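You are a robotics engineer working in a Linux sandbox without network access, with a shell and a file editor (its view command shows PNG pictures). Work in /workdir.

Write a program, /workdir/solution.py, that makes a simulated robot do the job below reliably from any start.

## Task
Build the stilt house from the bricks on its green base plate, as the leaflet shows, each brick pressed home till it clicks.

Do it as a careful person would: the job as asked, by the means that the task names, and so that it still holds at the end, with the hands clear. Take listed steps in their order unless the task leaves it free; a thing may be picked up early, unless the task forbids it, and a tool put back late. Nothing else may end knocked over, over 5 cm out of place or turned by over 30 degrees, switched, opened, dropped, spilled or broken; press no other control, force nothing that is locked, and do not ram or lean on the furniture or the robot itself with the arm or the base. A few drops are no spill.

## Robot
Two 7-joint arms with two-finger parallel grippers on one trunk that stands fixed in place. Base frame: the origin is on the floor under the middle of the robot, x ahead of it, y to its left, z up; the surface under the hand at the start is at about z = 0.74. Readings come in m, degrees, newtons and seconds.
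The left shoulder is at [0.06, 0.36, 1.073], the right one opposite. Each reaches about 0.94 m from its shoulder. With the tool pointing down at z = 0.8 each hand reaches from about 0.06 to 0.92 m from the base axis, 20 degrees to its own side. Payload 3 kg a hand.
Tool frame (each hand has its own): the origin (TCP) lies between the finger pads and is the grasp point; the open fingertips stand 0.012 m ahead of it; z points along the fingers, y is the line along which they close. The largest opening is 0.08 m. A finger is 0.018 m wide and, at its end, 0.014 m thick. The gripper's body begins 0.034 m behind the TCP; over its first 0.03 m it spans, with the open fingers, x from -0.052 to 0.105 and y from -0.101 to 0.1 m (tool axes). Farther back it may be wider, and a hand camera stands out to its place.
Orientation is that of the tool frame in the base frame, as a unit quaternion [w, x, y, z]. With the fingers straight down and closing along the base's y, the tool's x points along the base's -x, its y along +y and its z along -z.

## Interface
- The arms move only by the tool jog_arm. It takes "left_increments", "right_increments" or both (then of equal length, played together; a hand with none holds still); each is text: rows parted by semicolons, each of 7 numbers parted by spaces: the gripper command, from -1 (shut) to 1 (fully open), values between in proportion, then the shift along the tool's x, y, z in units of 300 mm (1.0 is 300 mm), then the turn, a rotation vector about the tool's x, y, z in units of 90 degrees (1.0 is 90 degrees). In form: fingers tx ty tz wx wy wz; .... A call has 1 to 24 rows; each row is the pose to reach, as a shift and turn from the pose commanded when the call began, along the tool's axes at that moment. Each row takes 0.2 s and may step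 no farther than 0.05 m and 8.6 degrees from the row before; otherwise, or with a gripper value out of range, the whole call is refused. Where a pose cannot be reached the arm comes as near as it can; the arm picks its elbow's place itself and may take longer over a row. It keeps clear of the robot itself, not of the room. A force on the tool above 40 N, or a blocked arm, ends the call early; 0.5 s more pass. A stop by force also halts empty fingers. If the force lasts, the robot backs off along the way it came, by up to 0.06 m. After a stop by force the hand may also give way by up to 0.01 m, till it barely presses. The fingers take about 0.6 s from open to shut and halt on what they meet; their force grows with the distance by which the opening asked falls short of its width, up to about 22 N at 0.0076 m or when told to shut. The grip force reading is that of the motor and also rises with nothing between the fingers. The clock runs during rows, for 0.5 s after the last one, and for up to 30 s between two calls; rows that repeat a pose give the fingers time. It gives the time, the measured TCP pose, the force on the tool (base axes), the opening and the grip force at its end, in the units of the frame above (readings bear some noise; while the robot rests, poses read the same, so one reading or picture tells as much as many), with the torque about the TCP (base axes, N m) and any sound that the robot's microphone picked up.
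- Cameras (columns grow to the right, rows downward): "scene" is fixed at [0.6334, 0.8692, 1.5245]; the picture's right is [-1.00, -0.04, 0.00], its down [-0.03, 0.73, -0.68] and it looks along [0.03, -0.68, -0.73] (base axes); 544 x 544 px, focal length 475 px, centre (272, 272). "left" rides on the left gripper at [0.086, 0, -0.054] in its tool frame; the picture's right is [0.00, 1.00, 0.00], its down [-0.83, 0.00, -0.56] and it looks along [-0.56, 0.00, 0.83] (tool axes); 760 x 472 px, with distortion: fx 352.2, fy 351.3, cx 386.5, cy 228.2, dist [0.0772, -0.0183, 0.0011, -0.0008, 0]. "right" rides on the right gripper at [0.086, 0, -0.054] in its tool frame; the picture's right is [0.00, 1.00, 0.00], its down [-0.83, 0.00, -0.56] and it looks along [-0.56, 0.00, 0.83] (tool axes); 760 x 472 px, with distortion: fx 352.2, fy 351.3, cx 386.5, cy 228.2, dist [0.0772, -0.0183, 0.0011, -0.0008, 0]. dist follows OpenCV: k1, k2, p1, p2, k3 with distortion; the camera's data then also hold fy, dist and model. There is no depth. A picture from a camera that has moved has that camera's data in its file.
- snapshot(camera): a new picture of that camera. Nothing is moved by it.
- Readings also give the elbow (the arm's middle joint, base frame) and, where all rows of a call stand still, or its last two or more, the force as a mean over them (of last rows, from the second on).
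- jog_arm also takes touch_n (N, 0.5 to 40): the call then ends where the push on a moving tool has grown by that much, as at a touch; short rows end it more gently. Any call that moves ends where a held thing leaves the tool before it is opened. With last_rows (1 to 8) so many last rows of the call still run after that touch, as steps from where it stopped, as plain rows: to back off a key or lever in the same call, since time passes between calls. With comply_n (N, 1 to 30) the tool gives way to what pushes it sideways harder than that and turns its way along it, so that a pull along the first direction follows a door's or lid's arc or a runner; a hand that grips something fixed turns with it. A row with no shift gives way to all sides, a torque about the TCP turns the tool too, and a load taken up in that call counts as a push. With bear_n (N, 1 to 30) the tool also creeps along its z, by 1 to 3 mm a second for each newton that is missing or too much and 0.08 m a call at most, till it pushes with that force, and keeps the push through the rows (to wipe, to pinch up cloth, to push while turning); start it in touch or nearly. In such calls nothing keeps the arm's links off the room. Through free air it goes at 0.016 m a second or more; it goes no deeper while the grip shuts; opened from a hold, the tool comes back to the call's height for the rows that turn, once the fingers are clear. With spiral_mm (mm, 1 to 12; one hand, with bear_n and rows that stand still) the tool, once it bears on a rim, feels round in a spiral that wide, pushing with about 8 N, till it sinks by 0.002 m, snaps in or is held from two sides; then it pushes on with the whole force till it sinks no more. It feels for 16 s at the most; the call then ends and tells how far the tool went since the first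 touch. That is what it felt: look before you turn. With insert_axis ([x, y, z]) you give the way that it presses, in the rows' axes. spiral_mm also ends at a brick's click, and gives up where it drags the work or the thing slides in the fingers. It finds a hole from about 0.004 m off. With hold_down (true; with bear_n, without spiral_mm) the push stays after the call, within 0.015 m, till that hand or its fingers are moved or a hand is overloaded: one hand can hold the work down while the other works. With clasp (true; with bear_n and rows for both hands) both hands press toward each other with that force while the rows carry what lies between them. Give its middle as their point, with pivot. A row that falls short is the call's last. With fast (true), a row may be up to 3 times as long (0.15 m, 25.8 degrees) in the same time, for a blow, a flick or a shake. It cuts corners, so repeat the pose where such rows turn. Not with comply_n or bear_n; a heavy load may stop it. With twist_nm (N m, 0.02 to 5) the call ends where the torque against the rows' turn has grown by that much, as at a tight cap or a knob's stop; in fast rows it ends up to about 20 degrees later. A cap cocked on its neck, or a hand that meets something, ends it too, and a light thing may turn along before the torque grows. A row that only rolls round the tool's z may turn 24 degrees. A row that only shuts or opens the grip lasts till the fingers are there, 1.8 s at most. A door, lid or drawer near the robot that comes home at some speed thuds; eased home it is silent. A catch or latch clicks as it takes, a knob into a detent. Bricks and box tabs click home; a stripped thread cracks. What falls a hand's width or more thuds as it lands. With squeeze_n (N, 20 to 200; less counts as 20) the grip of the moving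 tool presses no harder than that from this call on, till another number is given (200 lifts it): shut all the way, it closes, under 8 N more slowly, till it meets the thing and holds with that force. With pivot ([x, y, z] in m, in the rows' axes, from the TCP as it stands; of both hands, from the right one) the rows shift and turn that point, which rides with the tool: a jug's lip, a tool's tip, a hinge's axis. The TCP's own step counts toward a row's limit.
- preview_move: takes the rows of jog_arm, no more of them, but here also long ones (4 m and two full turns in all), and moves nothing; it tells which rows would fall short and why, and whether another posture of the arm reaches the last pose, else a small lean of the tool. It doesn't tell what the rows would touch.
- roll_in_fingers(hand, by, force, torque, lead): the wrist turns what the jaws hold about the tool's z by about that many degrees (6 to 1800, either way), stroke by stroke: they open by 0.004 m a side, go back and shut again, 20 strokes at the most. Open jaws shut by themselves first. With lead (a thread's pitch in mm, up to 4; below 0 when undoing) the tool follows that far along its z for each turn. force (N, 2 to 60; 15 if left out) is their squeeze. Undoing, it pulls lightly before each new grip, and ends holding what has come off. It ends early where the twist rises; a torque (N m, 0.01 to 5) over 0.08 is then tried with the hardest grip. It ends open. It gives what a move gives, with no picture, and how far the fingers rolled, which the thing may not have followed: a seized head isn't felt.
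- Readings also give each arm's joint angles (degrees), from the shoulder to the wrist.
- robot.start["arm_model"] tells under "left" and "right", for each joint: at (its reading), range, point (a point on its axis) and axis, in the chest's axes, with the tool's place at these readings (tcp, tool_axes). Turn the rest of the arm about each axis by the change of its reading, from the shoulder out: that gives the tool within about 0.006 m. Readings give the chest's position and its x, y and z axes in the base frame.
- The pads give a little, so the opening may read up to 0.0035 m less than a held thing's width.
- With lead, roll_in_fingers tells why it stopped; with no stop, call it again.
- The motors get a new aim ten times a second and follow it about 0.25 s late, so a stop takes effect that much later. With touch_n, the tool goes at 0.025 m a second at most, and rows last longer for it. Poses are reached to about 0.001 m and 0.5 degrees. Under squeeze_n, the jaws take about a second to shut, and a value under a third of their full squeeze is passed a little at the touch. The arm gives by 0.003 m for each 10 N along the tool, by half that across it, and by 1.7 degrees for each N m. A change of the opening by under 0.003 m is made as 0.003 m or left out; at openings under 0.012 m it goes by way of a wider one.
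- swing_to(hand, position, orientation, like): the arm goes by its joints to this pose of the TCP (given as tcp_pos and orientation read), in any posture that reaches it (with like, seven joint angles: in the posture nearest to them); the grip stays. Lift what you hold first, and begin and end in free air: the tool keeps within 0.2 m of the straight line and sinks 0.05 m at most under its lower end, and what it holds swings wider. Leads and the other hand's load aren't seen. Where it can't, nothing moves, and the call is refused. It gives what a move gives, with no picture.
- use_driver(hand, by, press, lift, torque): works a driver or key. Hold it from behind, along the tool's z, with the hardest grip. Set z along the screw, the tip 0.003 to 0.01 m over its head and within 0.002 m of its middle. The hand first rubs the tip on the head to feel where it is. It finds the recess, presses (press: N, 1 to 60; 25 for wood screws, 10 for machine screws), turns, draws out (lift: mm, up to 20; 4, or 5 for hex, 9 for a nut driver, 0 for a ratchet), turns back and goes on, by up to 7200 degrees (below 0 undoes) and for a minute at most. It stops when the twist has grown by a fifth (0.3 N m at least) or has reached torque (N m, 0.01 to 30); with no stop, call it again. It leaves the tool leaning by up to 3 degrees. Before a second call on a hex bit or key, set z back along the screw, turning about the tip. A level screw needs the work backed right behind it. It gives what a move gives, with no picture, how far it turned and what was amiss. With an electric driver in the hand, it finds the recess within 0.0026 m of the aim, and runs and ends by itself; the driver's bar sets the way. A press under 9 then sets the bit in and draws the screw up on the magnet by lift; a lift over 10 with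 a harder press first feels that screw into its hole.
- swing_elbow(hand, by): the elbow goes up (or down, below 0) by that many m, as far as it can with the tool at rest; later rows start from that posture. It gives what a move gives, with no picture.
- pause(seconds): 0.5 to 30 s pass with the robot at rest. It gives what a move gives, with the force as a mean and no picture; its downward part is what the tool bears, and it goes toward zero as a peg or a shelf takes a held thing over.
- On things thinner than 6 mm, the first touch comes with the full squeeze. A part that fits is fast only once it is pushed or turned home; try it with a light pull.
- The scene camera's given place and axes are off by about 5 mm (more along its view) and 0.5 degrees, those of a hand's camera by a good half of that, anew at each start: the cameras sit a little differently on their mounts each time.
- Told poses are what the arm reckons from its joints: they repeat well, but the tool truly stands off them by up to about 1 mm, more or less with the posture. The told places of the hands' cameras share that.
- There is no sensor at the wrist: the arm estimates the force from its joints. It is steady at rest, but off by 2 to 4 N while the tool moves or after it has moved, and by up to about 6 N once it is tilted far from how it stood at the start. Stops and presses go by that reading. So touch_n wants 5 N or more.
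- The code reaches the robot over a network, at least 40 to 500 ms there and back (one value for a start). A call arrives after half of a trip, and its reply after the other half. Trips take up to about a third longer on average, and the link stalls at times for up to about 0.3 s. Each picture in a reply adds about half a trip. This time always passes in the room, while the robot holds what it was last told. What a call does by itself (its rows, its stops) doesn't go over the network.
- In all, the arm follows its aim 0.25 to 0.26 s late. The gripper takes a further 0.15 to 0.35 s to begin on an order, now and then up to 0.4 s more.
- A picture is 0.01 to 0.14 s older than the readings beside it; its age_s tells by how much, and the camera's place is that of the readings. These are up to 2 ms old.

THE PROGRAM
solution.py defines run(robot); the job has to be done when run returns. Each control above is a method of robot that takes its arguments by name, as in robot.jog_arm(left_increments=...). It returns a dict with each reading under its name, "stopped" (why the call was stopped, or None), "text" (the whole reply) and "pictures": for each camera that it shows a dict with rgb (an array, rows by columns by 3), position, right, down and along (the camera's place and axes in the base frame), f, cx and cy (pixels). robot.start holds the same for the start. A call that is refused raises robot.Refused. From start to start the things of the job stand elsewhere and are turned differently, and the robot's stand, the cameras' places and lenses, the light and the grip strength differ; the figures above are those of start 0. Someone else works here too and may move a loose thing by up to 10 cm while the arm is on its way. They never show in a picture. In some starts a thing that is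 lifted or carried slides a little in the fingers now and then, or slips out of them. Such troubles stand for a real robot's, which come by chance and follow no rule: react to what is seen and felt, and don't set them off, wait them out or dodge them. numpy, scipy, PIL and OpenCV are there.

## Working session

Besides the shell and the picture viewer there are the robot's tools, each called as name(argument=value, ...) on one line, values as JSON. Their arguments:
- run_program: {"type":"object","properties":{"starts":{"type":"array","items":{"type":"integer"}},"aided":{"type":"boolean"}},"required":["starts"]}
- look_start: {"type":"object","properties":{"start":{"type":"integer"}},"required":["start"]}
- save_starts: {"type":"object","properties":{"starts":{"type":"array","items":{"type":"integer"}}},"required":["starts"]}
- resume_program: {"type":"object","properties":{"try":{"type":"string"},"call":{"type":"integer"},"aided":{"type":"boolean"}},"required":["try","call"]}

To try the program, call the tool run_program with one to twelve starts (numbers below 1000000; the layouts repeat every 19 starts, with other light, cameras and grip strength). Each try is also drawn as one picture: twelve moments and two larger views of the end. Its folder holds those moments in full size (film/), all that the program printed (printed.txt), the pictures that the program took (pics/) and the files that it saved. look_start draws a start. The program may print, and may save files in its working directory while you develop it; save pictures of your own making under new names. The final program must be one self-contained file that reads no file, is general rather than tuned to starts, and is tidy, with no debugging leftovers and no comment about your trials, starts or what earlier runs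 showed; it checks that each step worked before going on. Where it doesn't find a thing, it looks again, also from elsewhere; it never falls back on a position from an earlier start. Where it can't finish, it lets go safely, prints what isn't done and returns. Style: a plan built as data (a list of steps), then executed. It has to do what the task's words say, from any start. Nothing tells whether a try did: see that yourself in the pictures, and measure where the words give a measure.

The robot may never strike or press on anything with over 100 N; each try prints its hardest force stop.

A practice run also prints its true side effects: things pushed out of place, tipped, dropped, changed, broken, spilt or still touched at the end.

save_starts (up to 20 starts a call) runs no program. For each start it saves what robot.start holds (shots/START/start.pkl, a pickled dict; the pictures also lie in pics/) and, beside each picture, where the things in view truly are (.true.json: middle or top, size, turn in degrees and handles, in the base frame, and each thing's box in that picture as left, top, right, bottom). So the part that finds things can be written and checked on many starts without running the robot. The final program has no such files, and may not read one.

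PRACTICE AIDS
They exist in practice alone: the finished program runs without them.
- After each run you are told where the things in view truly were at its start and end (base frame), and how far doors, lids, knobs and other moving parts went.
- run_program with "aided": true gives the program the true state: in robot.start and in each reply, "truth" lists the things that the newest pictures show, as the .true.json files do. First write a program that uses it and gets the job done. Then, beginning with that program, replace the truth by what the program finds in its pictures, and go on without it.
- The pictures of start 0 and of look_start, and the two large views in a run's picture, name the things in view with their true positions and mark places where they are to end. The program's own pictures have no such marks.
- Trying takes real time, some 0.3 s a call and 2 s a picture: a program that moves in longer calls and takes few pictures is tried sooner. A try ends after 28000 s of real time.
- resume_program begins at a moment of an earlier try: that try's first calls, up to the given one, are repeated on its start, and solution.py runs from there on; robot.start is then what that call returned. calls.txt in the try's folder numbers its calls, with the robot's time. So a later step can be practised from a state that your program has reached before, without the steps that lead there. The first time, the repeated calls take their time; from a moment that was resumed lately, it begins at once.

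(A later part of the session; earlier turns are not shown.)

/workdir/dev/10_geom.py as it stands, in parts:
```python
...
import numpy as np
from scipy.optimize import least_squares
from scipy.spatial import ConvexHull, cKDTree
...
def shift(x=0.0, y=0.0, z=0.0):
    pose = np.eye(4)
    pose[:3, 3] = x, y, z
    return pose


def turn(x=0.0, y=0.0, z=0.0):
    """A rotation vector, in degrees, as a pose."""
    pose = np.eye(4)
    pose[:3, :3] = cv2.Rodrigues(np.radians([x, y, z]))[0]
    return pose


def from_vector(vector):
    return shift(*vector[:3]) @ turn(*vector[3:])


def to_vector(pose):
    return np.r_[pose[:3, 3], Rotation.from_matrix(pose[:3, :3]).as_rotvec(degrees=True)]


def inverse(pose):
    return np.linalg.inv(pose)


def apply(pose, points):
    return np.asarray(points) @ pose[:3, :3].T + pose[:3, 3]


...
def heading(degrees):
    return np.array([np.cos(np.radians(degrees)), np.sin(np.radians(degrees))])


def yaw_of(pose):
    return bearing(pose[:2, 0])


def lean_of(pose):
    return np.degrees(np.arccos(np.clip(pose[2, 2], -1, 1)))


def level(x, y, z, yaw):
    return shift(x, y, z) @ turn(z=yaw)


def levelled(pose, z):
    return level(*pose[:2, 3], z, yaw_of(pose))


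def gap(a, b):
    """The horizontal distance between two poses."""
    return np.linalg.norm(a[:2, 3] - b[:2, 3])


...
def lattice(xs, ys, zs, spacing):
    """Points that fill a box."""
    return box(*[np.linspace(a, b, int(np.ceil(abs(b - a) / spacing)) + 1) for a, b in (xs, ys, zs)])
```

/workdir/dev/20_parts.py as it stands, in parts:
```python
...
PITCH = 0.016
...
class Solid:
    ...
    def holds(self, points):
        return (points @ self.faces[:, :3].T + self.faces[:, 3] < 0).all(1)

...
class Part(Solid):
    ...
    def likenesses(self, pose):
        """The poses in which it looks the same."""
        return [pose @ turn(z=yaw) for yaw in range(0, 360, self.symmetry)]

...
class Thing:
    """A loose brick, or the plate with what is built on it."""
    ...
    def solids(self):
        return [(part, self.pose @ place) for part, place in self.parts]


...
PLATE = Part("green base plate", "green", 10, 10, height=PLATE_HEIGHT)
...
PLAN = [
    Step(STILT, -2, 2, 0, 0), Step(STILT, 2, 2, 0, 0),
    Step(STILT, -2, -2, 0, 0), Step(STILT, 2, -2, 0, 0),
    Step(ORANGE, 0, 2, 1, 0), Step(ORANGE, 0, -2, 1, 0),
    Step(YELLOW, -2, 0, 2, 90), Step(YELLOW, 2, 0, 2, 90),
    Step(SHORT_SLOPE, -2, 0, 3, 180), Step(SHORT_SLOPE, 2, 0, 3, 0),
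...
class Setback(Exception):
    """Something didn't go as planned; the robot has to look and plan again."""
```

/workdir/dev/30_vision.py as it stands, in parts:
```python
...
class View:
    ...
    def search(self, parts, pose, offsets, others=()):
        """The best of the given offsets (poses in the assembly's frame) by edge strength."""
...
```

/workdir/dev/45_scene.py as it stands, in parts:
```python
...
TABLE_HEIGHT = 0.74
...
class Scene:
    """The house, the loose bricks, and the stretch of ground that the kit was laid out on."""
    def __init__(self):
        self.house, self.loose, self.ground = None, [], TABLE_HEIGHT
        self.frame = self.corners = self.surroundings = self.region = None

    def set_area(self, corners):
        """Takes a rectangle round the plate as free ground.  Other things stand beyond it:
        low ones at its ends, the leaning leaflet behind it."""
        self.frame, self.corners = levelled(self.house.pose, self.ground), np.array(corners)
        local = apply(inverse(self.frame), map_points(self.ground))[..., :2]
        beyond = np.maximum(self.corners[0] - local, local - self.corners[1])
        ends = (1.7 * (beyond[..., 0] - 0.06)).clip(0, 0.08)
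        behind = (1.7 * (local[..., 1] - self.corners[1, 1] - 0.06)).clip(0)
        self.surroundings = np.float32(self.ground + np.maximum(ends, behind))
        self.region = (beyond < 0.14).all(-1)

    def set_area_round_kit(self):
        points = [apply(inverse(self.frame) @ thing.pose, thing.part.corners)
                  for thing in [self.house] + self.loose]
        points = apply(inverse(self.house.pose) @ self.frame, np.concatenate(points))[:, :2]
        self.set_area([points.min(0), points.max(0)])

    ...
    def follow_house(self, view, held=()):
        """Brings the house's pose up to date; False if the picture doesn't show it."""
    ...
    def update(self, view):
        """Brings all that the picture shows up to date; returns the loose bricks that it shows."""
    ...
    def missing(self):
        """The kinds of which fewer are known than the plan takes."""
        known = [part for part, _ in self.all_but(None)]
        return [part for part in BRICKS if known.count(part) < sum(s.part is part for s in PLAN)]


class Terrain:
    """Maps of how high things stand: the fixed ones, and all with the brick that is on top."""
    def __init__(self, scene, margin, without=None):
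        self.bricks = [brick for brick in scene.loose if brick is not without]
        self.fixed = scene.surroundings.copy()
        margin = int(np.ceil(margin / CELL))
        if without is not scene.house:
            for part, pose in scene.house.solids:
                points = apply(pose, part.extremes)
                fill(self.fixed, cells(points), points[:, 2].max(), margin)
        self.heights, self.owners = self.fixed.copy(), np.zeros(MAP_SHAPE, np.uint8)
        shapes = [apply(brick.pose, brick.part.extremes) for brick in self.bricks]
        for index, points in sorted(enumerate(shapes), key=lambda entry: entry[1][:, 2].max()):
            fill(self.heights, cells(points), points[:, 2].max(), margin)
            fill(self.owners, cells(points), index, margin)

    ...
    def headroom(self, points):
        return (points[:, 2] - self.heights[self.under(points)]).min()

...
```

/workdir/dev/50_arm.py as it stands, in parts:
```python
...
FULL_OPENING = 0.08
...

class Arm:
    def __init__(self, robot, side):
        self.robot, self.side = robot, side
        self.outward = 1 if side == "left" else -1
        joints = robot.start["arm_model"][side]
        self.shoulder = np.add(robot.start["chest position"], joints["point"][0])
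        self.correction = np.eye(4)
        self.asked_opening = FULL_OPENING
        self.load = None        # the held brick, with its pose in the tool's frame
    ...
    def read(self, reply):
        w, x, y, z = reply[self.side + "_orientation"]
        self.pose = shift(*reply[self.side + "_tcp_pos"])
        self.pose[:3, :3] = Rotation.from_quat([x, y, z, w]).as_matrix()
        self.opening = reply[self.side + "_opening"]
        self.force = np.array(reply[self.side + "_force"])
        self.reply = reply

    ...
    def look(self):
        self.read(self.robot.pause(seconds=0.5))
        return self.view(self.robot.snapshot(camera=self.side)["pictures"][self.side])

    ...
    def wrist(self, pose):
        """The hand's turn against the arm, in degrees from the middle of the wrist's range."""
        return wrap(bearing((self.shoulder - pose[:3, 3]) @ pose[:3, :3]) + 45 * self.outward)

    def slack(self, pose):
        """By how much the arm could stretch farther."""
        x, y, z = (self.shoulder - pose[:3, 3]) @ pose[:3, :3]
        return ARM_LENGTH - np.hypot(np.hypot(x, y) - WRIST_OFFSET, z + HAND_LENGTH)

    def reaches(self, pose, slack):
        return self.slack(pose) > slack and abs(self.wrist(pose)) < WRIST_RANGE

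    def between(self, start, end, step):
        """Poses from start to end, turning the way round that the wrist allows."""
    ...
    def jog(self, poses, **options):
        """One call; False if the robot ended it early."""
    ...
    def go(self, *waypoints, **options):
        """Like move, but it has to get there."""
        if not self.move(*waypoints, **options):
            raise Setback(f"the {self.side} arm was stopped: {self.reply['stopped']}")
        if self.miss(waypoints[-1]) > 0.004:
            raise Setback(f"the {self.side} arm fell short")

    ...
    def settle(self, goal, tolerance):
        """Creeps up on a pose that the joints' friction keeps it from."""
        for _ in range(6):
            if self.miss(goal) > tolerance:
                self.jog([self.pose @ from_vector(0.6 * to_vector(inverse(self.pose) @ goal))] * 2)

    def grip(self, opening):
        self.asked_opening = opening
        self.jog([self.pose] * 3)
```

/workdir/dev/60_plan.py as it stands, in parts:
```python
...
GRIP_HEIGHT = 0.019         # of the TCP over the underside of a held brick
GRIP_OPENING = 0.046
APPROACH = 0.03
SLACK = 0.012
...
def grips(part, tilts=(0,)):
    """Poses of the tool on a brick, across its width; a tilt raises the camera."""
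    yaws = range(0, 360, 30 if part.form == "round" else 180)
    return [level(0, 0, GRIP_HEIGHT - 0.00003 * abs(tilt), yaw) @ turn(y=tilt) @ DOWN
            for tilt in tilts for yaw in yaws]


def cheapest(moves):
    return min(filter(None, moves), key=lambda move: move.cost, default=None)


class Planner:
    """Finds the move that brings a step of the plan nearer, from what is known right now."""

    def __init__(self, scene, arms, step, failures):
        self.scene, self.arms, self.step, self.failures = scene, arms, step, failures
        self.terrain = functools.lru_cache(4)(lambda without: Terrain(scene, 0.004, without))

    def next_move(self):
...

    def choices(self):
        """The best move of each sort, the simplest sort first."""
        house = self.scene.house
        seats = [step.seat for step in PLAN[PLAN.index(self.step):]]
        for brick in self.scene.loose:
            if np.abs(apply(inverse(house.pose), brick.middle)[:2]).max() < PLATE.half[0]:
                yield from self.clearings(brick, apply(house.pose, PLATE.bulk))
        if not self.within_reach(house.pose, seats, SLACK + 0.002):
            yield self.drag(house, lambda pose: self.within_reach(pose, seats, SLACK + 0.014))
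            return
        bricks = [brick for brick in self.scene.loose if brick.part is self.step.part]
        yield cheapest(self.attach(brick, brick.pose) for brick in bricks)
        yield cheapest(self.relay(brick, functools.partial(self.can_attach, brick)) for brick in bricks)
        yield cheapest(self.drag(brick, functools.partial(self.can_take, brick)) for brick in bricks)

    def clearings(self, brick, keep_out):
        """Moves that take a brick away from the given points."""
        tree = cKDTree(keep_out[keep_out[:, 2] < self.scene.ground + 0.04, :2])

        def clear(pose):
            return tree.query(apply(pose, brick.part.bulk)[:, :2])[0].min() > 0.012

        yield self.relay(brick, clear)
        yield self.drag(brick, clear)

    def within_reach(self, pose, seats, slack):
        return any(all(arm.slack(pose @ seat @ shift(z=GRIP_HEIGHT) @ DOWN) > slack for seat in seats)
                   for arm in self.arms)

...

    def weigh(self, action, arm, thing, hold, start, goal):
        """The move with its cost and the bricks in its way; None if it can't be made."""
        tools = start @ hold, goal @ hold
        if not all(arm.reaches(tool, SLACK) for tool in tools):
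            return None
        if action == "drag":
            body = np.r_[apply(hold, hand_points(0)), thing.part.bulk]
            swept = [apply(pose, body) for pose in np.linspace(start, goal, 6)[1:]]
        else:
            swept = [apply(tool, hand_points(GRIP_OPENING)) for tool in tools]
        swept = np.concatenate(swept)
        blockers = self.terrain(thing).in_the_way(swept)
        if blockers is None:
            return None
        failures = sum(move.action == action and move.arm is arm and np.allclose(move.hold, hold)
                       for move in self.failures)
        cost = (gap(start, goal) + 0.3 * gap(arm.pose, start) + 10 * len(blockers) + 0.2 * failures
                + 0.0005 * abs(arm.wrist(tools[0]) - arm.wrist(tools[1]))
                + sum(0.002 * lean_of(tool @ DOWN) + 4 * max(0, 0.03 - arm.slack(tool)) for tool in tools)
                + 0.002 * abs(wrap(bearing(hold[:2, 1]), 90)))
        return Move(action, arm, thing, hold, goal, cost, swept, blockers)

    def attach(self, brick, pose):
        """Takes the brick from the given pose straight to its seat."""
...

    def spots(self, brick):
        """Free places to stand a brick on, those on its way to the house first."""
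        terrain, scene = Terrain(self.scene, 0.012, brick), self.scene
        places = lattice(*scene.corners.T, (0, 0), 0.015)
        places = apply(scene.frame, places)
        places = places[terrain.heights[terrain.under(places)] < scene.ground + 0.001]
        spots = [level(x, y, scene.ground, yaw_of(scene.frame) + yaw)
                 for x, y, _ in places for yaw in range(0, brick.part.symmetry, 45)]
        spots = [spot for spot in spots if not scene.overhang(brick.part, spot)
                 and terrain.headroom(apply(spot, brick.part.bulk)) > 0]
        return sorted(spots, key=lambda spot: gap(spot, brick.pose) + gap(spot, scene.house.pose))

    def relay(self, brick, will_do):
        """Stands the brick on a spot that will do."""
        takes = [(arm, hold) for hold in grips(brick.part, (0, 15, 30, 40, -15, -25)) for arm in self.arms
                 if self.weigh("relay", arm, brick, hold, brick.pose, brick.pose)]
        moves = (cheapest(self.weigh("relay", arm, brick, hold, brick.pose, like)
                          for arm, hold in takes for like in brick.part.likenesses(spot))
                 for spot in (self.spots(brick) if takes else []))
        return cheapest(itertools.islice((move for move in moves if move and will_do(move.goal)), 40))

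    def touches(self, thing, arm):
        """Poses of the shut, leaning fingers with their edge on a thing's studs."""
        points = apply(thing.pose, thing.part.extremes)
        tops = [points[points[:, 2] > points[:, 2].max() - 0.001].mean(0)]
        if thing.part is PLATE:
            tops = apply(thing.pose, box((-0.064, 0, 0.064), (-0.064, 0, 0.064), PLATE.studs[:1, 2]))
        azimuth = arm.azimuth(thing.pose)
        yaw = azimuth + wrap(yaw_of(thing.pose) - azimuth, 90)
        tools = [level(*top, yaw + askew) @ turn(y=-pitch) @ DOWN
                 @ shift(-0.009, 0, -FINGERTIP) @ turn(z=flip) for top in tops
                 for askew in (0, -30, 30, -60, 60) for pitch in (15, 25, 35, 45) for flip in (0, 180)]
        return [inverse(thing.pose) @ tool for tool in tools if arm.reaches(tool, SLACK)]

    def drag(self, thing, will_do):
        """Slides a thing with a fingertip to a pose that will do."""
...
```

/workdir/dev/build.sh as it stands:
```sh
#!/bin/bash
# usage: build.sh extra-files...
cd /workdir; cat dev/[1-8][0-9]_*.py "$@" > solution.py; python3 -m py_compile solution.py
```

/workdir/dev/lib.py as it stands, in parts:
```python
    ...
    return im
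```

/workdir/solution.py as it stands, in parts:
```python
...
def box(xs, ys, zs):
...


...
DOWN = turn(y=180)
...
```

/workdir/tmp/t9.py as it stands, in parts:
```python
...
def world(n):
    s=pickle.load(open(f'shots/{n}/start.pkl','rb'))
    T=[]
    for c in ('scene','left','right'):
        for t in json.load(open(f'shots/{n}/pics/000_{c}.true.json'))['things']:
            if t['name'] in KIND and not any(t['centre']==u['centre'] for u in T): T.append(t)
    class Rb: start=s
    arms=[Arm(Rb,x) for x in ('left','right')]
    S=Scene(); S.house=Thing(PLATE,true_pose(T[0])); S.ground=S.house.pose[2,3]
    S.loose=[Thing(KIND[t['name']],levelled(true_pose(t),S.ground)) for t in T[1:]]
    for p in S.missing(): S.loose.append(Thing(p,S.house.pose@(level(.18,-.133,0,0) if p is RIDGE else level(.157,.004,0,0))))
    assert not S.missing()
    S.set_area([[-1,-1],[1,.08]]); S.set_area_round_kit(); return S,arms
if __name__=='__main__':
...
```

```bash
cd /workdir && python3 - <<'EOF'
s=open('dev/60_plan.py').read()
a=s.index("    def choices(self):"); b=s.index("    def clearings(")
s=s[:a]+'''    def choices(self):
        """The best move of each sort, the simplest sort first."""
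        house = self.scene.house
        for brick in self.scene.loose:
            if np.abs(apply(inverse(house.pose), brick.middle)[:2]).max() < PLATE.half[0]:
                yield from self.clearings(brick, apply(house.pose, PLATE.bulk))
        for arms in (2, 1):
            if self.arms_in_reach(house.pose, SLACK) < arms and (arms == 1 or self.step.storey < 3):
                yield self.drag(house, lambda pose: self.arms_in_reach(pose, 2 * SLACK) >= arms)
        bricks = [brick for brick in self.scene.loose if brick.part is self.step.part]
        yield cheapest(self.attach(brick, brick.pose) for brick in bricks)
        for sort in (self.relay, self.drag):
            yield cheapest(sort(brick, functools.partial(self.can_attach, brick)) for brick in bricks)
        yield cheapest(self.drag(brick, functools.partial(self.can_take, brick))
                       for brick in bricks if not self.can_take(brick, brick.pose))

'''+s[b:]
a=s.index("    def within_reach("); b=s.index("    def weigh(")
s=s[:a]+'''    def arms_in_reach(self, pose, slack):
        """How many arms reach all seats, with the plate at this pose."""
        return sum(all(arm.slack(pose @ step.seat @ shift(z=GRIP_HEIGHT) @ DOWN) > slack
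                       for step in PLAN[PLAN.index(self.step):]) for arm in self.arms)

    def can_attach(self, brick, pose):
        move = self.attach(brick, pose)
        return move and not move.blockers and move.arm.slack(pose @ move.hold) > 2 * SLACK

    def can_take(self, brick, pose):
        moves = (self.weigh("relay", arm, brick, hold, pose, pose) for arm in self.arms
                 for hold in grips(brick.part) if arm.slack(pose @ hold) > 1.5 * SLACK)
        return any(move and not move.blockers for move in moves)

'''+s[b:]
s=s.replace("""        places = lattice(*scene.corners.T, (0, 0), 0.015)
        places = apply(scene.frame, places)
""","""        inner = scene.corners + np.array([[1], [-1]]) * PITCH
        places = apply(scene.frame, lattice(*inner.T, (0, 0), 0.012))
""")
s=s.replace("""        points = apply(thing.pose, thing.part.extremes)
        tops = [points[points[:, 2] > points[:, 2].max() - 0.001].mean(0)]
        if thing.part is PLATE:
            tops = apply(thing.pose, box((-0.064, 0, 0.064), (-0.064, 0, 0.064), PLATE.studs[:1, 2]))
""","""        part, pose = thing.solids[-1]
        points = apply(pose, np.r_[part.corners, part.studs])
        tops = [points[points[:, 2] > points[:, 2].max() - 0.002].mean(0)]
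        if thing.part is PLATE:
            tops += [apply(side, [4 * PITCH, 0, PLATE.studs[0, 2]]) for side in PLATE.likenesses(thing.pose)]
""")
open('dev/60_plan.py','w').write(s)
EOF
export OMP_NUM_THREADS=1 OPENBLAS_NUM_THREADS=1; (python3 tmp/t9.py 0 1 2 3 4 5 6 7 8 > tmp/a.txt 2>&1 & python3 tmp/t9.py 9 10 11 12 13 14 15 16 17 18 > tmp/b.txt 2>&1; wait); cat tmp/a.txt tmp/b.txt | cut -c1-300
```

```text
0 8s/4 LL[rr br 21 t0]L[rr br 24 t0]LLLLL[rr re 2 t0]L[rr re 5 t15]LLLLLL[dl re 2 t15]LL
1 3s/1 [dl gr 3 t15]RR[dr gr 6 t15]L[rl br 3 t15]LR[rl wh 5 t0][rl wh 5 t0][dl or 10 t35]LR[rl wh 18 t0][dl ye 7 t35]LRRLLLRLLR
2 3s/0 [dl gr 6 t15]RRL[rl br 20 t15]LR[dl wh 3 t15][dl or 12 t35]LR[dl wh 9 t15][rl re 15 t0][dl ye 9 t35]LRRL[dl wh 6 t15]LLRLLR
3 10s/6 [dl gr 2 t15]LL[rr br 19 t0]LR[rr or 36 t25]L[dl or 3 t15]L[rl ye 42 t15]L[dl ye 3 t15]L[rr re 1 t0]L[rr re 8 t0]LLLLLLRL
4 12s/5 LL[rr br 21 t0]L[rr br 24 t0]LL[rr or 18 t0]LL[rr ye 24 t0]L[rr re 2 t0]L[rr re 8 t0]LLLLLL[rr re 4 t0]LL
5 9s/4 LL[rr br 21 t0]L[rr br 24 t0]LLLLL[rr re 1 t0]L[rr re 4 t0]LLLLLL[rr re 2 t15]LL
6 2s/1 [dl gr 7 t15]LRR[rl br 2 t15]LR[rl wh 4 t0][dl or 8 t25]LR[rl wh 6 t0][dl ye 12 t25]LRRLLLRLLL
7 6s/3 LL[rr br 3 t0]L[rr br 21 t15]LLLLLL[rl re 2 t15]LLLLLL[rl re 1 t15]LL
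8 13s/5 LL[rr br 21 t0]L[rr br 24 t0]LL[rr or 18 t0]LL[rr ye 24 t0]L[rr re 2 t0]L[rr re 8 t0]LLLLLL[rr re 5 t0]LL
9 6s/3 LL[rr br 24 t0]L[rr br 21 t15]LLLLL[rl re 2 t15]L[rl re 4 t15]LLLLLL[dl re 1 t15]LL
10 4s/1 [dl gr 6 t15]RRL[rl br 3 t15]LR[rl wh 2 t0][dl or 9 t25]LR[rl wh 8 t0][dl ye 6 t25]LRR[rl wh 10 t0]RLLRLLR
11 11s/6 LL[rr br 21 t0]LRL[rr or 18 t0]LL[rr ye 24 t0]L[rr re 1 t0]L[rr re 8 t0]LLLLLLRL
12 2s/1 [dl gr 6 t15]LRRLR[rl wh 4 t0][dl or 6 t25]LR[rl wh 17 t0][dl ye 7 t25]LRRLLLRLLL
13 10s/5 LL[rr br 21 t0]L[rr br 24 t0]LLLLLL[rr re 2 t0]LLLLLL[rr re 1 t15]LL
14 10s/5 LL[rr br 21 t0]L[rr br 24 t0]LLLLL[rr re 1 t0]L[rr re 4 t0]LLLLLL[rr re 1 t15]LL
15 11s/5 LL[rr br 21 t0]L[rr br 24 t0]LL[rr or 19 t0]LLL[rr re 1 t0]L[rr re 6 t0]LLLLLL[rr re 4 t0]LL
16 1s/0 [dl gr 7 t15]LRLRR[rl wh 5 t0][dl or 7 t25]LR[rl wh 12 t0][dl ye 8 t25]LRRLLLRLLL
17 7s/3 LL[rr br 26 t0]L[rr br 21 t15]LLLLL[rl re 1 t15]L[rl re 2 t15]LLLLLL[rl re 2 t15]LL
18 8s/3 LL[rr br 24 t0]L[rr br 21 t0]LL[rr or 19 t0]LLL[rr re 2 t0]L[rr re 7 t15]LLLLLL[dr re 4 t25]LL
```

```bash
cd /workdir && cat > dev/70_build.py <<'EOF'
# ---------------------------------------------------------------- doing it

HOVER = 0.029               # heights of a held brick over its seat: clear of its neighbours,
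LINED_UP = 0.0058           # just over the studs,
SET_ON = 0.0022             # and lightly on them
PRESS_LIMIT = 34


class Builder:
    def __init__(self, robot):
        self.robot, self.scene = robot, Scene()
        self.arms = [Arm(robot, side) for side in ("left", "right")]

    # ---- getting about

    def cruise(self, arm, goal):
        """Goes to a pose, over whatever stands in the way."""
        terrain, shape = Terrain(self.scene, 0.02), arm.shape()
        poses = [arm.pose] + arm.between(arm.pose, goal, 0.03)
        least = [pose[2, 3] + 0.01 - terrain.headroom(apply(pose, shape)) for pose in poses]
        least = maximum_filter1d(least, 3)
        arch = np.minimum(np.maximum.accumulate(least), np.maximum.accumulate(least[::-1])[::-1])
        arm.go(*[shift(z=max(0, z - pose[2, 3])) @ pose for pose, z in zip(poses, arch)], goal)

    def park(self, arm):
        berth = level(0.42, 0.55 * arm.outward, TABLE_HEIGHT + 0.26, 0) @ DOWN
        if gap(arm.pose, berth) > 0.02:
            self.cruise(arm, berth)

    def travel(self, arm, goal):
        self.park(self.arms[arm is self.arms[0]])
        self.cruise(arm, goal)

    def look_at(self, point, arm=None, height=0.21, yaw=0, lean=0):
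        """A picture of a point from above, or from as near to there as the arm may go."""
        arm = arm or min(self.arms, key=lambda arm: np.linalg.norm(point - arm.shoulder))
        arm.asked_opening = FULL_OPENING
        azimuth, terrain = arm.azimuth(shift(*point)), Terrain(self.scene, 0.02)
        pose = level(*point, azimuth / 2 + yaw) @ turn(x=lean) @ DOWN @ shift(0.05, 0, -height)
        for _ in range(60):
            if arm.slack(pose) < 0.04 or terrain.headroom(apply(pose, arm.shape())) < 0.03:
                pose = shift(*-0.01 * heading(azimuth)) @ pose
        self.travel(arm, pose)
        return arm.look()

    # ---- finding things

    def find_plate(self):
        at_start = (arm.view(self.robot.start["pictures"][arm.side]) for arm in self.arms)
        around = (self.look_at(np.array([x, y, TABLE_HEIGHT]), height=0.26)
                  for x in (0.68, 0.52) for y in (0.15, 0.45, -0.15, -0.45))
        for view in itertools.chain(at_start, around):
            pose = self.scene.find_plate(view)
            if pose is not None:
                self.scene.house, self.scene.ground = Thing(PLATE, pose), pose[2, 3]
                self.scene.set_area([[-0.45, -0.2], [0.45, 0.1]])
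                return
        raise Setback("the base plate wasn't found")

    def calibrate(self, arm):
        """Finds how the camera sits on the hand, from the plate as seen from several sides."""
        house, sightings = self.scene.house, []
        for yaw, lean in [(-70, 0), (0, 22), (0, -22), (70, 0), (-50, 0), (20, 18), (-20, -18), (50, 0)] * 2:
            view = self.look_at(house.middle, arm, 0.18, yaw, lean)
            pose = self.scene.find_plate(view)
            if pose is None:
                continue
            if gap(pose, house.pose) > 0.015:
                sightings = []
            house.pose = pose
            sightings = sightings[-3:] + [(view.told, inverse(view.pose) @ pose)]
            if len(sightings) == 4:
                correction, pose, error = hand_eye(sightings, pose)
                if error < 0.0015:
                    arm.correction, house.pose, self.scene.ground = correction, pose, pose[2, 3]
                    return
        raise Setback(f"the {arm.side} camera doesn't see the plate well")

    def survey(self, enough):
        """Looks over the ground round the plate till enough is found."""
        for x, y in [(0.25, -0.04), (-0.25, -0.02), (0, -0.08), (-0.3, 0.06), (-0.3, -0.12),
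                     (0.3, -0.12), (0.3, 0.06), (0, 0.1), (0.15, -0.03), (-0.15, -0.03)]:
            if not enough():
                self.scene.update(self.look_at(apply(self.scene.frame, [x, y, 0])))

    def prepare(self):
        self.find_plate()
        for arm in self.arms:
            self.calibrate(arm)
        self.survey(lambda: not self.scene.missing())
        self.scene.set_area_round_kit()

    # ---- handling

    def approach(self, arm, thing, hold):
        """Brings the tool over a thing and makes sure that it is still there."""
        expected = thing.pose
        over = shift(z=APPROACH) @ expected @ hold
        if thing is self.scene.house:
            seen = self.scene.follow_house(self.look_at(thing.middle, arm))
        elif over[2, 0] < -0.05 or not arm.asked_opening:
            seen = thing in self.scene.update(self.look_at(thing.middle, arm, 0.14))
        else:
            self.travel(arm, over)
            seen = thing in self.scene.update(arm.look())
        if not seen:
            self.scene.update(self.look_at(thing.middle, arm))
        if not seen or gap(thing.pose, expected) > 0.005:
            raise Setback(f"the {thing.part.name} is not where it was")

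    def take(self, arm, brick, hold):
        arm.asked_opening = GRIP_OPENING
        self.approach(arm, brick, hold)
        arm.asked_opening, tool = GRIP_OPENING, brick.pose @ hold
        if gap(arm.pose, tool) > 0.01:
            self.cruise(arm, shift(z=APPROACH) @ tool)
        arm.go(shift(z=0.022) @ tool, tool, touch_n=9)
        arm.settle(tool, 0.0008)
        arm.grip(0)
        self.scene.loose.remove(brick)
        if abs(arm.opening - 2 * brick.part.half[1]) > 0.004:
            raise Setback(f"the fingers missed the {brick.part.name}")
        arm.load = Thing(brick.part, inverse(hold))

    def put_down(self, arm, spot):
        brick, tool = arm.load, spot @ inverse(arm.load.pose)
        self.travel(arm, shift(z=0.012) @ tool)
        arm.move(shift(z=0.0005) @ tool, step=0.003, touch_n=7)
        self.let_go(arm)
        brick.pose = spot
        self.scene.loose.append(brick)

    @staticmethod
    def let_go(arm):
        arm.load = None
        arm.grip(max(GRIP_OPENING, arm.opening + 0.006))
        arm.move(shift(z=APPROACH) @ arm.pose)

    def sight(self, arm, seat):
        """Sees the held brick and the house in one picture.  Returns how far the brick's studs
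        are to the side of their places, and how high it is over its seat."""
        view, brick, house = arm.look(), arm.load, self.scene.house
        near = arm.pose @ brick.pose
        slides = [inverse(brick.pose) @ shift(x, 0, z) @ turn(y=pitch) @ brick.pose
                  for x, z, pitch in box(np.arange(-12, 13) * 0.001, np.arange(-2, 4) * 0.002, range(-9, 10, 3))]
        fit = view.fit(brick.parts, near, [0.002, 0.002, 0.0004, 1, 1, 2])
        slid = view.fit(brick.parts, view.search(brick.parts, near, slides), [0.003] * 3 + [3] * 3)
        if slid.support > fit.support + 0.04:
            fit = slid
        if fit.support < 0.55:
            raise Setback(f"the {brick.part.name} sits badly in the fingers")
        brick.pose = inverse(arm.pose) @ fit.pose
        if not self.scene.follow_house(view, [(brick.part, fit.pose)]):
            raise Setback("the house is not where it was")
        off = apply(inverse(house.pose @ seat) @ fit.pose, brick.part.bulk) - brick.part.bulk
        low = brick.part.bulk[:, 2] < 0.004
        return np.linalg.norm(off[low, :2], axis=1).max(), off[:, 2].mean()

    @staticmethod
    def press(arm):
        """Presses straight down, step by step, till a little past the click; then eases off."""
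        start = aim = arm.pose
        inward = -0.2 * heading(arm.azimuth(start))
        clicked = False
        for _ in range(14):
            depth = np.clip((PRESS_LIMIT - arm.force[2]) / 3000, 0.001, 0.0035)
            target = shift(*inward * depth, arm.pose[2, 3] - start[2, 3] - depth) @ start
            aim = aim @ inverse(arm.pose) @ target
            if not arm.jog(arm.between(arm.pose, target, 0.0015)):
                return clicked or "click" in arm.reply["text"]
            was_home, clicked = clicked, clicked or "click" in arm.reply["text"]
            if was_home or arm.force[2] > PRESS_LIMIT or start[2, 3] - arm.pose[2, 3] > 0.009:
                break
        arm.move(arm.pose @ inverse(aim) @ arm.pose, step=0.005)
        return clicked

    def attach(self, arm, seat):
        """Sets the held brick on its studs and presses it home."""
        house, brick = self.scene.house, arm.load

        def over(height):
            tool = shift(z=height) @ house.pose @ seat @ inverse(brick.pose)
            if not arm.reaches(tool, SLACK / 2):
                raise Setback("the house is out of reach")
            return tool

        for _ in range(3):
            self.travel(arm, over(HOVER))
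            if self.sight(arm, seat)[0] < 0.01:
                break
        arm.go(over(HOVER))
        for _ in range(6):
            arm.move(over(LINED_UP), touch_n=9)
            arm.settle(over(LINED_UP), 0.0003)
            arm.move(shift(z=over(SET_ON)[2, 3] - arm.pose[2, 3]) @ arm.pose, step=0.0012, touch_n=9)
            aside, height = self.sight(arm, seat)
            if aside < 0.0009 and height < 0.005:
                clicked = self.press(arm)
                if self.sight(arm, seat)[1] < 0.0015 or clicked:
                    house.parts.append((brick.part, seat))
                    return self.let_go(arm)
            arm.go(shift(z=0.007) @ arm.pose)
        raise Setback(f"the {brick.part.name} doesn't go home")

    def drag(self, arm, thing, hold, goal):
        arm.asked_opening = 0
        self.approach(arm, thing, hold)
        arm.asked_opening, tool = 0, thing.pose @ hold
        self.travel(arm, shift(z=0.008) @ tool)
        if arm.move(shift(z=-0.008) @ tool, step=0.002, touch_n=6):
            arm.move(shift(z=0.02) @ arm.pose)
            raise Setback(f"the fingertip missed the {thing.part.name}")
        arm.move(shift(z=-0.003) @ arm.pose)
        way = shift(*(goal - thing.pose)[:2, 3])
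        arm.move(way @ arm.pose, step=0.008)
        arm.move(shift(z=APPROACH) @ arm.pose)
        thing.pose = way @ thing.pose
        self.scene.update(self.look_at(thing.middle, arm))

    def make(self, move):
        if move.action == "drag":
            return self.drag(move.arm, move.thing, move.hold, move.goal)
        seat = inverse(self.scene.house.pose) @ move.goal
        self.take(move.arm, move.thing, move.hold)
        if move.action == "relay":
            return self.put_down(move.arm, move.goal)
        return self.attach(move.arm, seat)

    def recover(self, arm):
        """Empties the hand and looks at where the trouble was."""
        place = np.r_[arm.pose[:2, 3], self.scene.ground]
        if arm.load and arm.opening > 0.012:
            self.put_down(arm, Planner(self.scene, self.arms).spot_for(arm))
        else:
            self.let_go(arm)
        self.scene.update(self.look_at(place, arm))

    def carry_out(self, step):
        built, failures = len(self.scene.house.parts), []
        for _ in range(20):
            self.survey(lambda: step.part not in self.scene.missing())
            move = Planner(self.scene, self.arms, step, failures).next_move()
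            try:
                self.make(move)
            except Setback as setback:
                print(f"{setback}; looking again")
                failures.append(move)
                self.recover(move.arm)
            if len(self.scene.house.parts) > built:
                return
            if len(failures) > 4:
                break
        raise Setback(f"too many setbacks with the {step}")


def run(robot):
    builder, done = Builder(robot), 0
    try:
        builder.prepare()
        for step in PLAN:
            builder.carry_out(step)
            done += 1
    except Setback as setback:
        print(f"Giving up: {setback}.  Not done: {len(PLAN) - done} steps")
    for arm in builder.arms:
        builder.park(arm)


EOF
python3 - <<'EOF'
s=open('/workdir/dev/50_arm.py').read()
s=s.replace('''class Arm:''','''def hand_eye(sightings, guess):
    """From pairs (told camera pose, pose of one thing as seen from it): the camera's offset
    from its told pose, the thing's pose, and the largest disagreement left."""
    def errors(x):
        back = inverse(guess @ from_vector(x[6:]))
        return np.array([to_vector(back @ told @ from_vector(x[:6]) @ seen) for told, seen in sightings])

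    noise, mount = np.repeat([0.0003, 0.1], 3), np.repeat([0.003, 0.4], 3)
    x = least_squares(lambda x: np.r_[(errors(x) / noise).ravel(), x[:6] / mount],
                      np.zeros(12), x_scale=np.tile(mount, 2)).x
    return from_vector(x[:6]), guess @ from_vector(x[6:]), np.abs(errors(x)[:, :3]).max()


class Arm:''')
open('/workdir/dev/50_arm.py','w').write(s)
s=open('/workdir/dev/60_plan.py').read()
s=s.replace("def __init__(self, scene, arms, step, failures):","def __init__(self, scene, arms, step=None, failures=()):")
s=s.replace('''    def relay(self''','''    def spot_for(self, arm):
        """The nearest free place for what an arm holds."""
        brick, hold = Thing(arm.load.part, arm.pose @ arm.load.pose), inverse(arm.load.pose)
        for spot in self.spots(brick):
            for like in brick.part.likenesses(spot):
                move = self.weigh("relay", arm, brick, hold, like, like)
                if move and not move.blockers:
                    return like
        raise Setback(f"there is no room for the {brick.part.name}")

    def relay(self''')
open('/workdir/dev/60_plan.py','w').write(s)
s=open('/workdir/dev/45_scene.py').read()
s=s.replace("""        self.frame = self.corners = self.surroundings = self.region = None
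""","""        self.frame = self.corners = self.region = None
        self.surroundings = np.zeros(MAP_SHAPE, np.float32)
""")
s=s.replace("""        self.frame, self.corners = levelled(self.house.pose, self.ground), np.array(corners)
""","""        self.corners = np.array(corners)
""")
s=s.replace("np.float32(self.ground + np.maximum(ends, behind))","np.float32(np.maximum(ends, behind))")
s=s.replace("""        points = [apply(inverse(self.frame) @ thing.pose, thing.part.corners)
                  for thing in [self.house] + self.loose]
        points = apply(inverse(self.house.pose) @ self.frame, np.concatenate(points))[:, :2]
""","""        points = np.concatenate([apply(inverse(self.frame) @ brick.pose, brick.part.corners)
                                 for brick in self.loose] + [PLATE.corners])[:, :2]
""")
s=s.replace("self.fixed = scene.surroundings.copy()","self.fixed = scene.surroundings + np.float32(scene.ground)")
s=s.replace("if without is not scene.house:","if scene.house not in (without, None):")
open('/workdir/dev/45_scene.py','w').write(s)
s=open('/workdir/dev/70_build.py').read()
s=s.replace("""                self.scene.set_area([[""","""                self.scene.frame = levelled(pose, pose[2, 3])
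                self.scene.set_area([[""")
open('/workdir/dev/70_build.py','w').write(s)
s=open('/workdir/tmp/t9.py').read()
s=s.replace("S.set_area([[-1,-1],[1,.08]])","S.frame=S.house.pose")
open('/workdir/tmp/t9.py','w').write(s)
EOF
sed -i 's/^from scipy.optimize/from scipy.ndimage import maximum_filter1d\nfrom scipy.optimize/' dev/10_geom.py
cat > dev/x_dev.py <<'EOF'
# ---- development logging (not part of the final program)
import pickle, time, traceback, copy, zlib
np.set_printoptions(precision=3, suppress=True, linewidth=220)
cv2.setNumThreads(1)
LOG=[]; CALLS=[]; STATES=[]; NOW=[0]; B=[None]
def mm(v): return np.r_[v[:3]*1000,v[3:]].round(2)
def log(*a): LOG.append(f"{len(CALLS):4d} {NOW[0]:6.1f} "+" ".join(map(str,a)))
def extra(r):
    known = ('time_s','left_','right_','chest','left joints','right joints','stops so far')
    return [l for l in r['text'].split('\n') if l and not l.startswith(known)]
def short(p): return p.colour[:2]+p.form[0]+str(len(p.studs) if p.form!='slope' else round(p.half[0]/.008))
def where(pose): return f"({pose[0,3]:.4f},{pose[1,3]:.4f},{pose[2,3]:.4f} y{yaw_of(pose):.1f} l{lean_of(pose):.1f})"
class Proxy:
    def __init__(s,robot): s.r=robot; s.start=robot.start; s.Refused=robot.Refused
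    def __getattr__(s,name):
        def call(**kw):
            r=getattr(s.r,name)(**kw)
            k={a:b for a,b in r.items() if a!='pictures'}
            k['pictures']={c:{a:b for a,b in p.items() if a!='rgb'} for c,p in r.get('pictures',{}).items()}
            CALLS.append((name,kw,k)); NOW[0]=r.get('time_s',NOW[0])
            if name!='snapshot' and (extra(r) or r['stopped']):
                side='left' if 'left_increments' in kw else 'right'
                log('   !',name,r['stopped'],[e for e in extra(r) if str(r['stopped']) not in e],r[side+'_tcp_pos'],r[side+'_force'],r[side+'_opening'])
            return r
        return call
def spy(cls,name,after=None,before=None):
    raw=cls.__dict__[name]; static=isinstance(raw,staticmethod); f=raw.__func__ if static else raw
    def g(*a,**k):
        c=before(*a,**k) if before else None
        t=time.process_time()
        try: r=f(*a,**k)
        except Setback as e:
            if not getattr(e,'told',0): log('SETBACK in',name,e); e.told=1
            raise
        if after: after(r,c,time.process_time()-t,*a,**k)
        return r
    setattr(cls,name,staticmethod(g) if static else g)
def pack(t): return None if t is None else (t.part.name,t.pose.copy(),[(p.name,s) for p,s in t.parts])
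def keep(r,c,t,arm):
    S=B[0].scene
    STATES.append(dict(call=len(CALLS),side=arm.side,pose=arm.pose,opening=arm.opening,correction=arm.correction,load=pack(arm.load),house=pack(S.house),loose=[pack(b) for b in S.loose],ground=S.ground,frame=S.frame,corners=S.corners))
spy(Arm,'look',keep)
spy(Builder,'__init__',lambda r,c,t,b,robot:B.__setitem__(0,b))
spy(Builder,'calibrate',lambda r,c,t,b,arm:log('calibrated',arm.side,mm(to_vector(arm.correction)),where(b.scene.house.pose)))
_he=hand_eye
def hand_eye(*a):
    r=_he(*a); log('hand_eye err',round(r[2]*1000,2)); return r
spy(Scene,'update',lambda r,c,t,S,view,*a,**k:log(f'  update {t:.1f}s seen',len(r),'loose',len(S.loose),'missing',[short(p) for p in S.missing()],'new',[short(b.part)+(where(b.pose) if c and len(S.loose)-len(c)<3 else '') for b in S.loose if b not in c],'gone',[short(b.part) for b in c if b not in S.loose]),lambda S,*a,**k:list(S.loose))
spy(Builder,'make',None,lambda b,m:log('MOVE',m.action,m.arm.side,short(m.thing.part),where(m.thing.pose),'->',where(m.goal),'tilt',round(lean_of(m.thing.pose@m.hold@DOWN)),'wrist',[round(m.arm.wrist(p@m.hold)) for p in (m.thing.pose,m.goal)],'slack',[round(m.arm.slack(p@m.hold)*1000) for p in (m.thing.pose,m.goal)]))
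FITS=[]
spy(View,'fit',lambda r,c,t,*a,**k:FITS.append(round(float(r.support),2)))
def sighted(r,c,t,b,arm,seat):
    rel=mm(to_vector(inverse(b.scene.house.pose@seat)@arm.pose@arm.load.pose))
    STATES[-1].update(seat=seat,rel=rel)
    d=(arm.pose@arm.load.pose-b.scene.house.pose@seat)[:3,3]@arm.pose[:3,:3]*1000
    log('  sight',short(arm.load.part),'rel',rel,'tool',d[:2].round(2),'aside',round(r[0]*1000,2),'dH',mm(to_vector(arm.load.pose@inverse(c[0])))[[0,2,4]],'dP',mm(to_vector(inverse(c[1])@b.scene.house.pose))[[0,1,2,5]],FITS[:4])
spy(Builder,'sight',sighted,lambda b,arm,seat:(FITS.clear() or arm.load.pose,b.scene.house.pose))
def pressed(r,c,t,arm):
    rs=[x[2] for x in CALLS[c[0]:]]; s=arm.side
    log('  press',r,' '.join(f"{x[s+'_force'][2]:.0f}{'*' if 'click' in x['text'] else ''}/{(x[s+'_tcp_pos'][2]-c[1][2,3])*1000:.1f}" for x in rs),'drift',mm(to_vector(inverse(c[1])@arm.pose)))
spy(Builder,'press',pressed,lambda arm:(len(CALLS),arm.pose))
_run=run
def run(robot):
    t0=time.time()
    try: _run(Proxy(robot))
    except Exception: log(traceback.format_exc()); print(traceback.format_exc()[-600:])
    finally:
        log('END cpu',round(time.process_time()),'built',len(B[0].scene.house.parts)-1 if B[0].scene.house else None); print(LOG[-1])
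        open('log.txt','w').write('\n'.join(LOG)+'\n'); pickle.dump((robot.start,CALLS,STATES),open('log.pkl','wb'))
EOF
dev/build.sh dev/x_dev.py
```

```text
(no output)
```

run_program(starts=[0,12], aided=true)

```text
start 0: the program ran to its end; ended at 302 s after 151 calls; force stops 0; side effects: none; picture: runs/009_start0/film.png
truly, at the start (base frame, m): green base plate middle [0.747, 0.201, 0.756], turned -82.0 degrees; brown round brick middle [0.729, -0.148, 0.763], turned 95.0 degrees; brown round brick middle [0.715, 0.557, 0.763], turned -85.0 degrees; brown round brick middle [0.647, 0.543, 0.763], turned -84.0 degrees; brown round brick middle [0.785, -0.094, 0.763], turned -81.0 degrees; orange two-by-six brick middle [0.797, 0.403, 0.763], turned 99.0 degrees; orange two-by-six brick middle [0.717, -0.048, 0.763], turned -84.0 degrees; yellow two-by-six brick middle [0.78, 0.528, 0.763], turned -82.0 degrees; yellow two-by-six brick middle [0.659, -0.122, 0.763], turned 98.0 degrees; red two-by-two sloped brick middle [0.783, -0.028, 0.763], turned 93.0 degrees; red two-by-two sloped brick middle [0.704, 0.045, 0.763], turned -84.0 degrees; white two-by-six brick middle [0.722, 0.455, 0.763], turned -82.0 degrees; white two-by-six brick middle [0.594, 0.426, 0.763], turned -84.0 degrees; red two-by-three sloped brick middle [0.653, 0.474, 0.763], turned -82.0 degrees; red two-by-three sloped brick middle [0.665, 0.389, 0.763], turned 100.0 degrees; red two-by-three sloped brick middle [0.58, 0.528, 0.763], turned -80.0 degrees
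truly, at the end (base frame, m): green base plate middle [0.747, 0.2, 0.756], turned -81.0 degrees; brown round brick middle [0.711, 0.227, 0.769], turned 99.0 degrees; brown round brick middle [0.783, 0.173, 0.769], turned -81.0 degrees; brown round brick middle [0.774, 0.236, 0.769], turned -81.0 degrees; brown round brick middle [0.61, 0.131, 0.763], turned -83.0 degrees; orange two-by-six brick middle [0.797, 0.403, 0.763], turned 99.0 degrees; orange two-by-six brick middle [0.717, -0.048, 0.763], turned -84.0 degrees; yellow two-by-six brick middle [0.78, 0.528, 0.763], turned -82.0 degrees; yellow two-by-six brick middle [0.659, -0.122, 0.763], turned 98.0 degrees; red two-by-two sloped brick middle [0.783, -0.028, 0.763], turned 93.0 degrees; red two-by-two sloped brick middle [0.704, 0.045, 0.763], turned -84.0 degrees; white two-by-six brick middle [0.722, 0.455, 0.763], turned -82.0 degrees; white two-by-six brick middle [0.594, 0.426, 0.763], turned -84.0 degrees; red two-by-three sloped brick middle [0.653, 0.474, 0.763], turned -82.0 degrees; red two-by-three sloped brick middle [0.665, 0.389, 0.763], turned 100.0 degrees; red two-by-three sloped brick middle [0.58, 0.528, 0.763], turned -80.0 degrees
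the brown round brick is not where it was; looking again
ution.py", line 841, in grip
    self.jog([self.pose] * 3)
    ~~~~~~~~^^^^^^^^^^^^^^^^^
  File "solution.py", line 808, in jog
    self.read(self.robot.jog_arm(**{self.side + "_increments": text}, **options))
              ~~~~~~~~~~~~~~~~~~^^^^^^^^^^^^^^^^^^^^^^^^^^^^^^^^^^^^^^^^^^^^^^^^
  File "solution.py", line 1297, in call
    r=getattr(s.r,name)(**kw)
           ~~~~~~~~~~~~^^
Refused: 1.1375 is not a number from -1 to 1

 150  298.7 END cpu 30 built 3

start 12: the program ran to its end; ended at 528 s after 276 calls; force stops 1, the hardest at 40 N; side effects: none; picture: runs/009_start12/film.png
truly, at the start (base frame, m): green base plate middle [0.77, -0.014, 0.766], turned -98.0 degrees; brown round brick middle [0.654, -0.344, 0.772], turned 78.0 degrees; brown round brick middle [0.84, 0.337, 0.772], turned -102.0 degrees; brown round brick middle [0.772, 0.342, 0.772], turned -100.0 degrees; brown round brick middle [0.722, -0.308, 0.772], turned -98.0 degrees; orange two-by-six brick middle [0.875, 0.166, 0.772], turned 82.0 degrees; orange two-by-six brick middle [0.67, -0.244, 0.772], turned -101.0 degrees; yellow two-by-six brick middle [0.894, 0.29, 0.772], turned -98.0 degrees; yellow two-by-six brick middle [0.594, -0.299, 0.772], turned 82.0 degrees; red two-by-two sloped brick middle [0.739, -0.244, 0.772], turned 77.0 degrees; red two-by-two sloped brick middle [0.685, -0.152, 0.772], turned -100.0 degrees; white two-by-six brick middle [0.818, 0.236, 0.772], turned -98.0 degrees; white two-by-six brick middle [0.688, 0.246, 0.772], turned -100.0 degrees; red two-by-three sloped brick middle [0.757, 0.275, 0.772], turned -98.0 degrees; red two-by-three sloped brick middle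 [0.745, 0.19, 0.772], turned 83.0 degrees; red two-by-three sloped brick middle [0.702, 0.347, 0.772], turned -96.0 degrees
truly, at the end (base frame, m): green base plate middle [0.71, -0.002, 0.766], turned -103.0 degrees; brown round brick middle [0.734, -0.04, 0.779], turned 77.0 degrees; brown round brick middle [0.671, -0.026, 0.779], turned -103.0 degrees; brown round brick middle [0.686, 0.036, 0.779], turned -103.0 degrees; brown round brick middle [0.748, 0.022, 0.779], turned -103.0 degrees; orange two-by-six brick middle [0.814, 0.172, 0.772], turned 83.0 degrees; orange two-by-six brick middle [0.741, -0.009, 0.798], turned -103.0 degrees; yellow two-by-six brick middle [0.894, 0.29, 0.772], turned -98.0 degrees; yellow two-by-six brick middle [0.594, -0.299, 0.772], turned 82.0 degrees; red two-by-two sloped brick middle [0.739, -0.244, 0.772], turned 77.0 degrees; red two-by-two sloped brick middle [0.685, -0.152, 0.772], turned -100.0 degrees; white two-by-six brick middle [0.823, 0.279, 0.772], turned -99.0 degrees; white two-by-six brick middle [0.688, 0.246, 0.772], turned -100.0 degrees; red two-by-three sloped brick middle [0.757, 0.275, 0.772], turned -98.0 degrees; red two-by-three sloped brick middle [0.745, 0.19, 0.772], turned 83.0 degrees; red two-by-three sloped brick middle [0.72, 0.368, 0.772], turned -97.0 degrees
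the left arm was stopped: stopped in row 2 (left hand): the force on the tool changed by as much as was asked; the commanded pose now lies on the row's line, as far along as the tool got; looking again
the orange two-by-six brick is not where it was; looking again
olution.py", line 841, in grip
    self.jog([self.pose] * 3)
    ~~~~~~~~^^^^^^^^^^^^^^^^^
  File "solution.py", line 808, in jog
    self.read(self.robot.jog_arm(**{self.side + "_increments": text}, **options))
              ~~~~~~~~~~~~~~~~~~^^^^^^^^^^^^^^^^^^^^^^^^^^^^^^^^^^^^^^^^^^^^^^^^
  File "solution.py", line 1297, in call
    r=getattr(s.r,name)(**kw)
           ~~~~~~~~~~~~^^
Refused: 1.14 is not a number from -1 to 1

 275  525.4 END cpu 48 built 5
```

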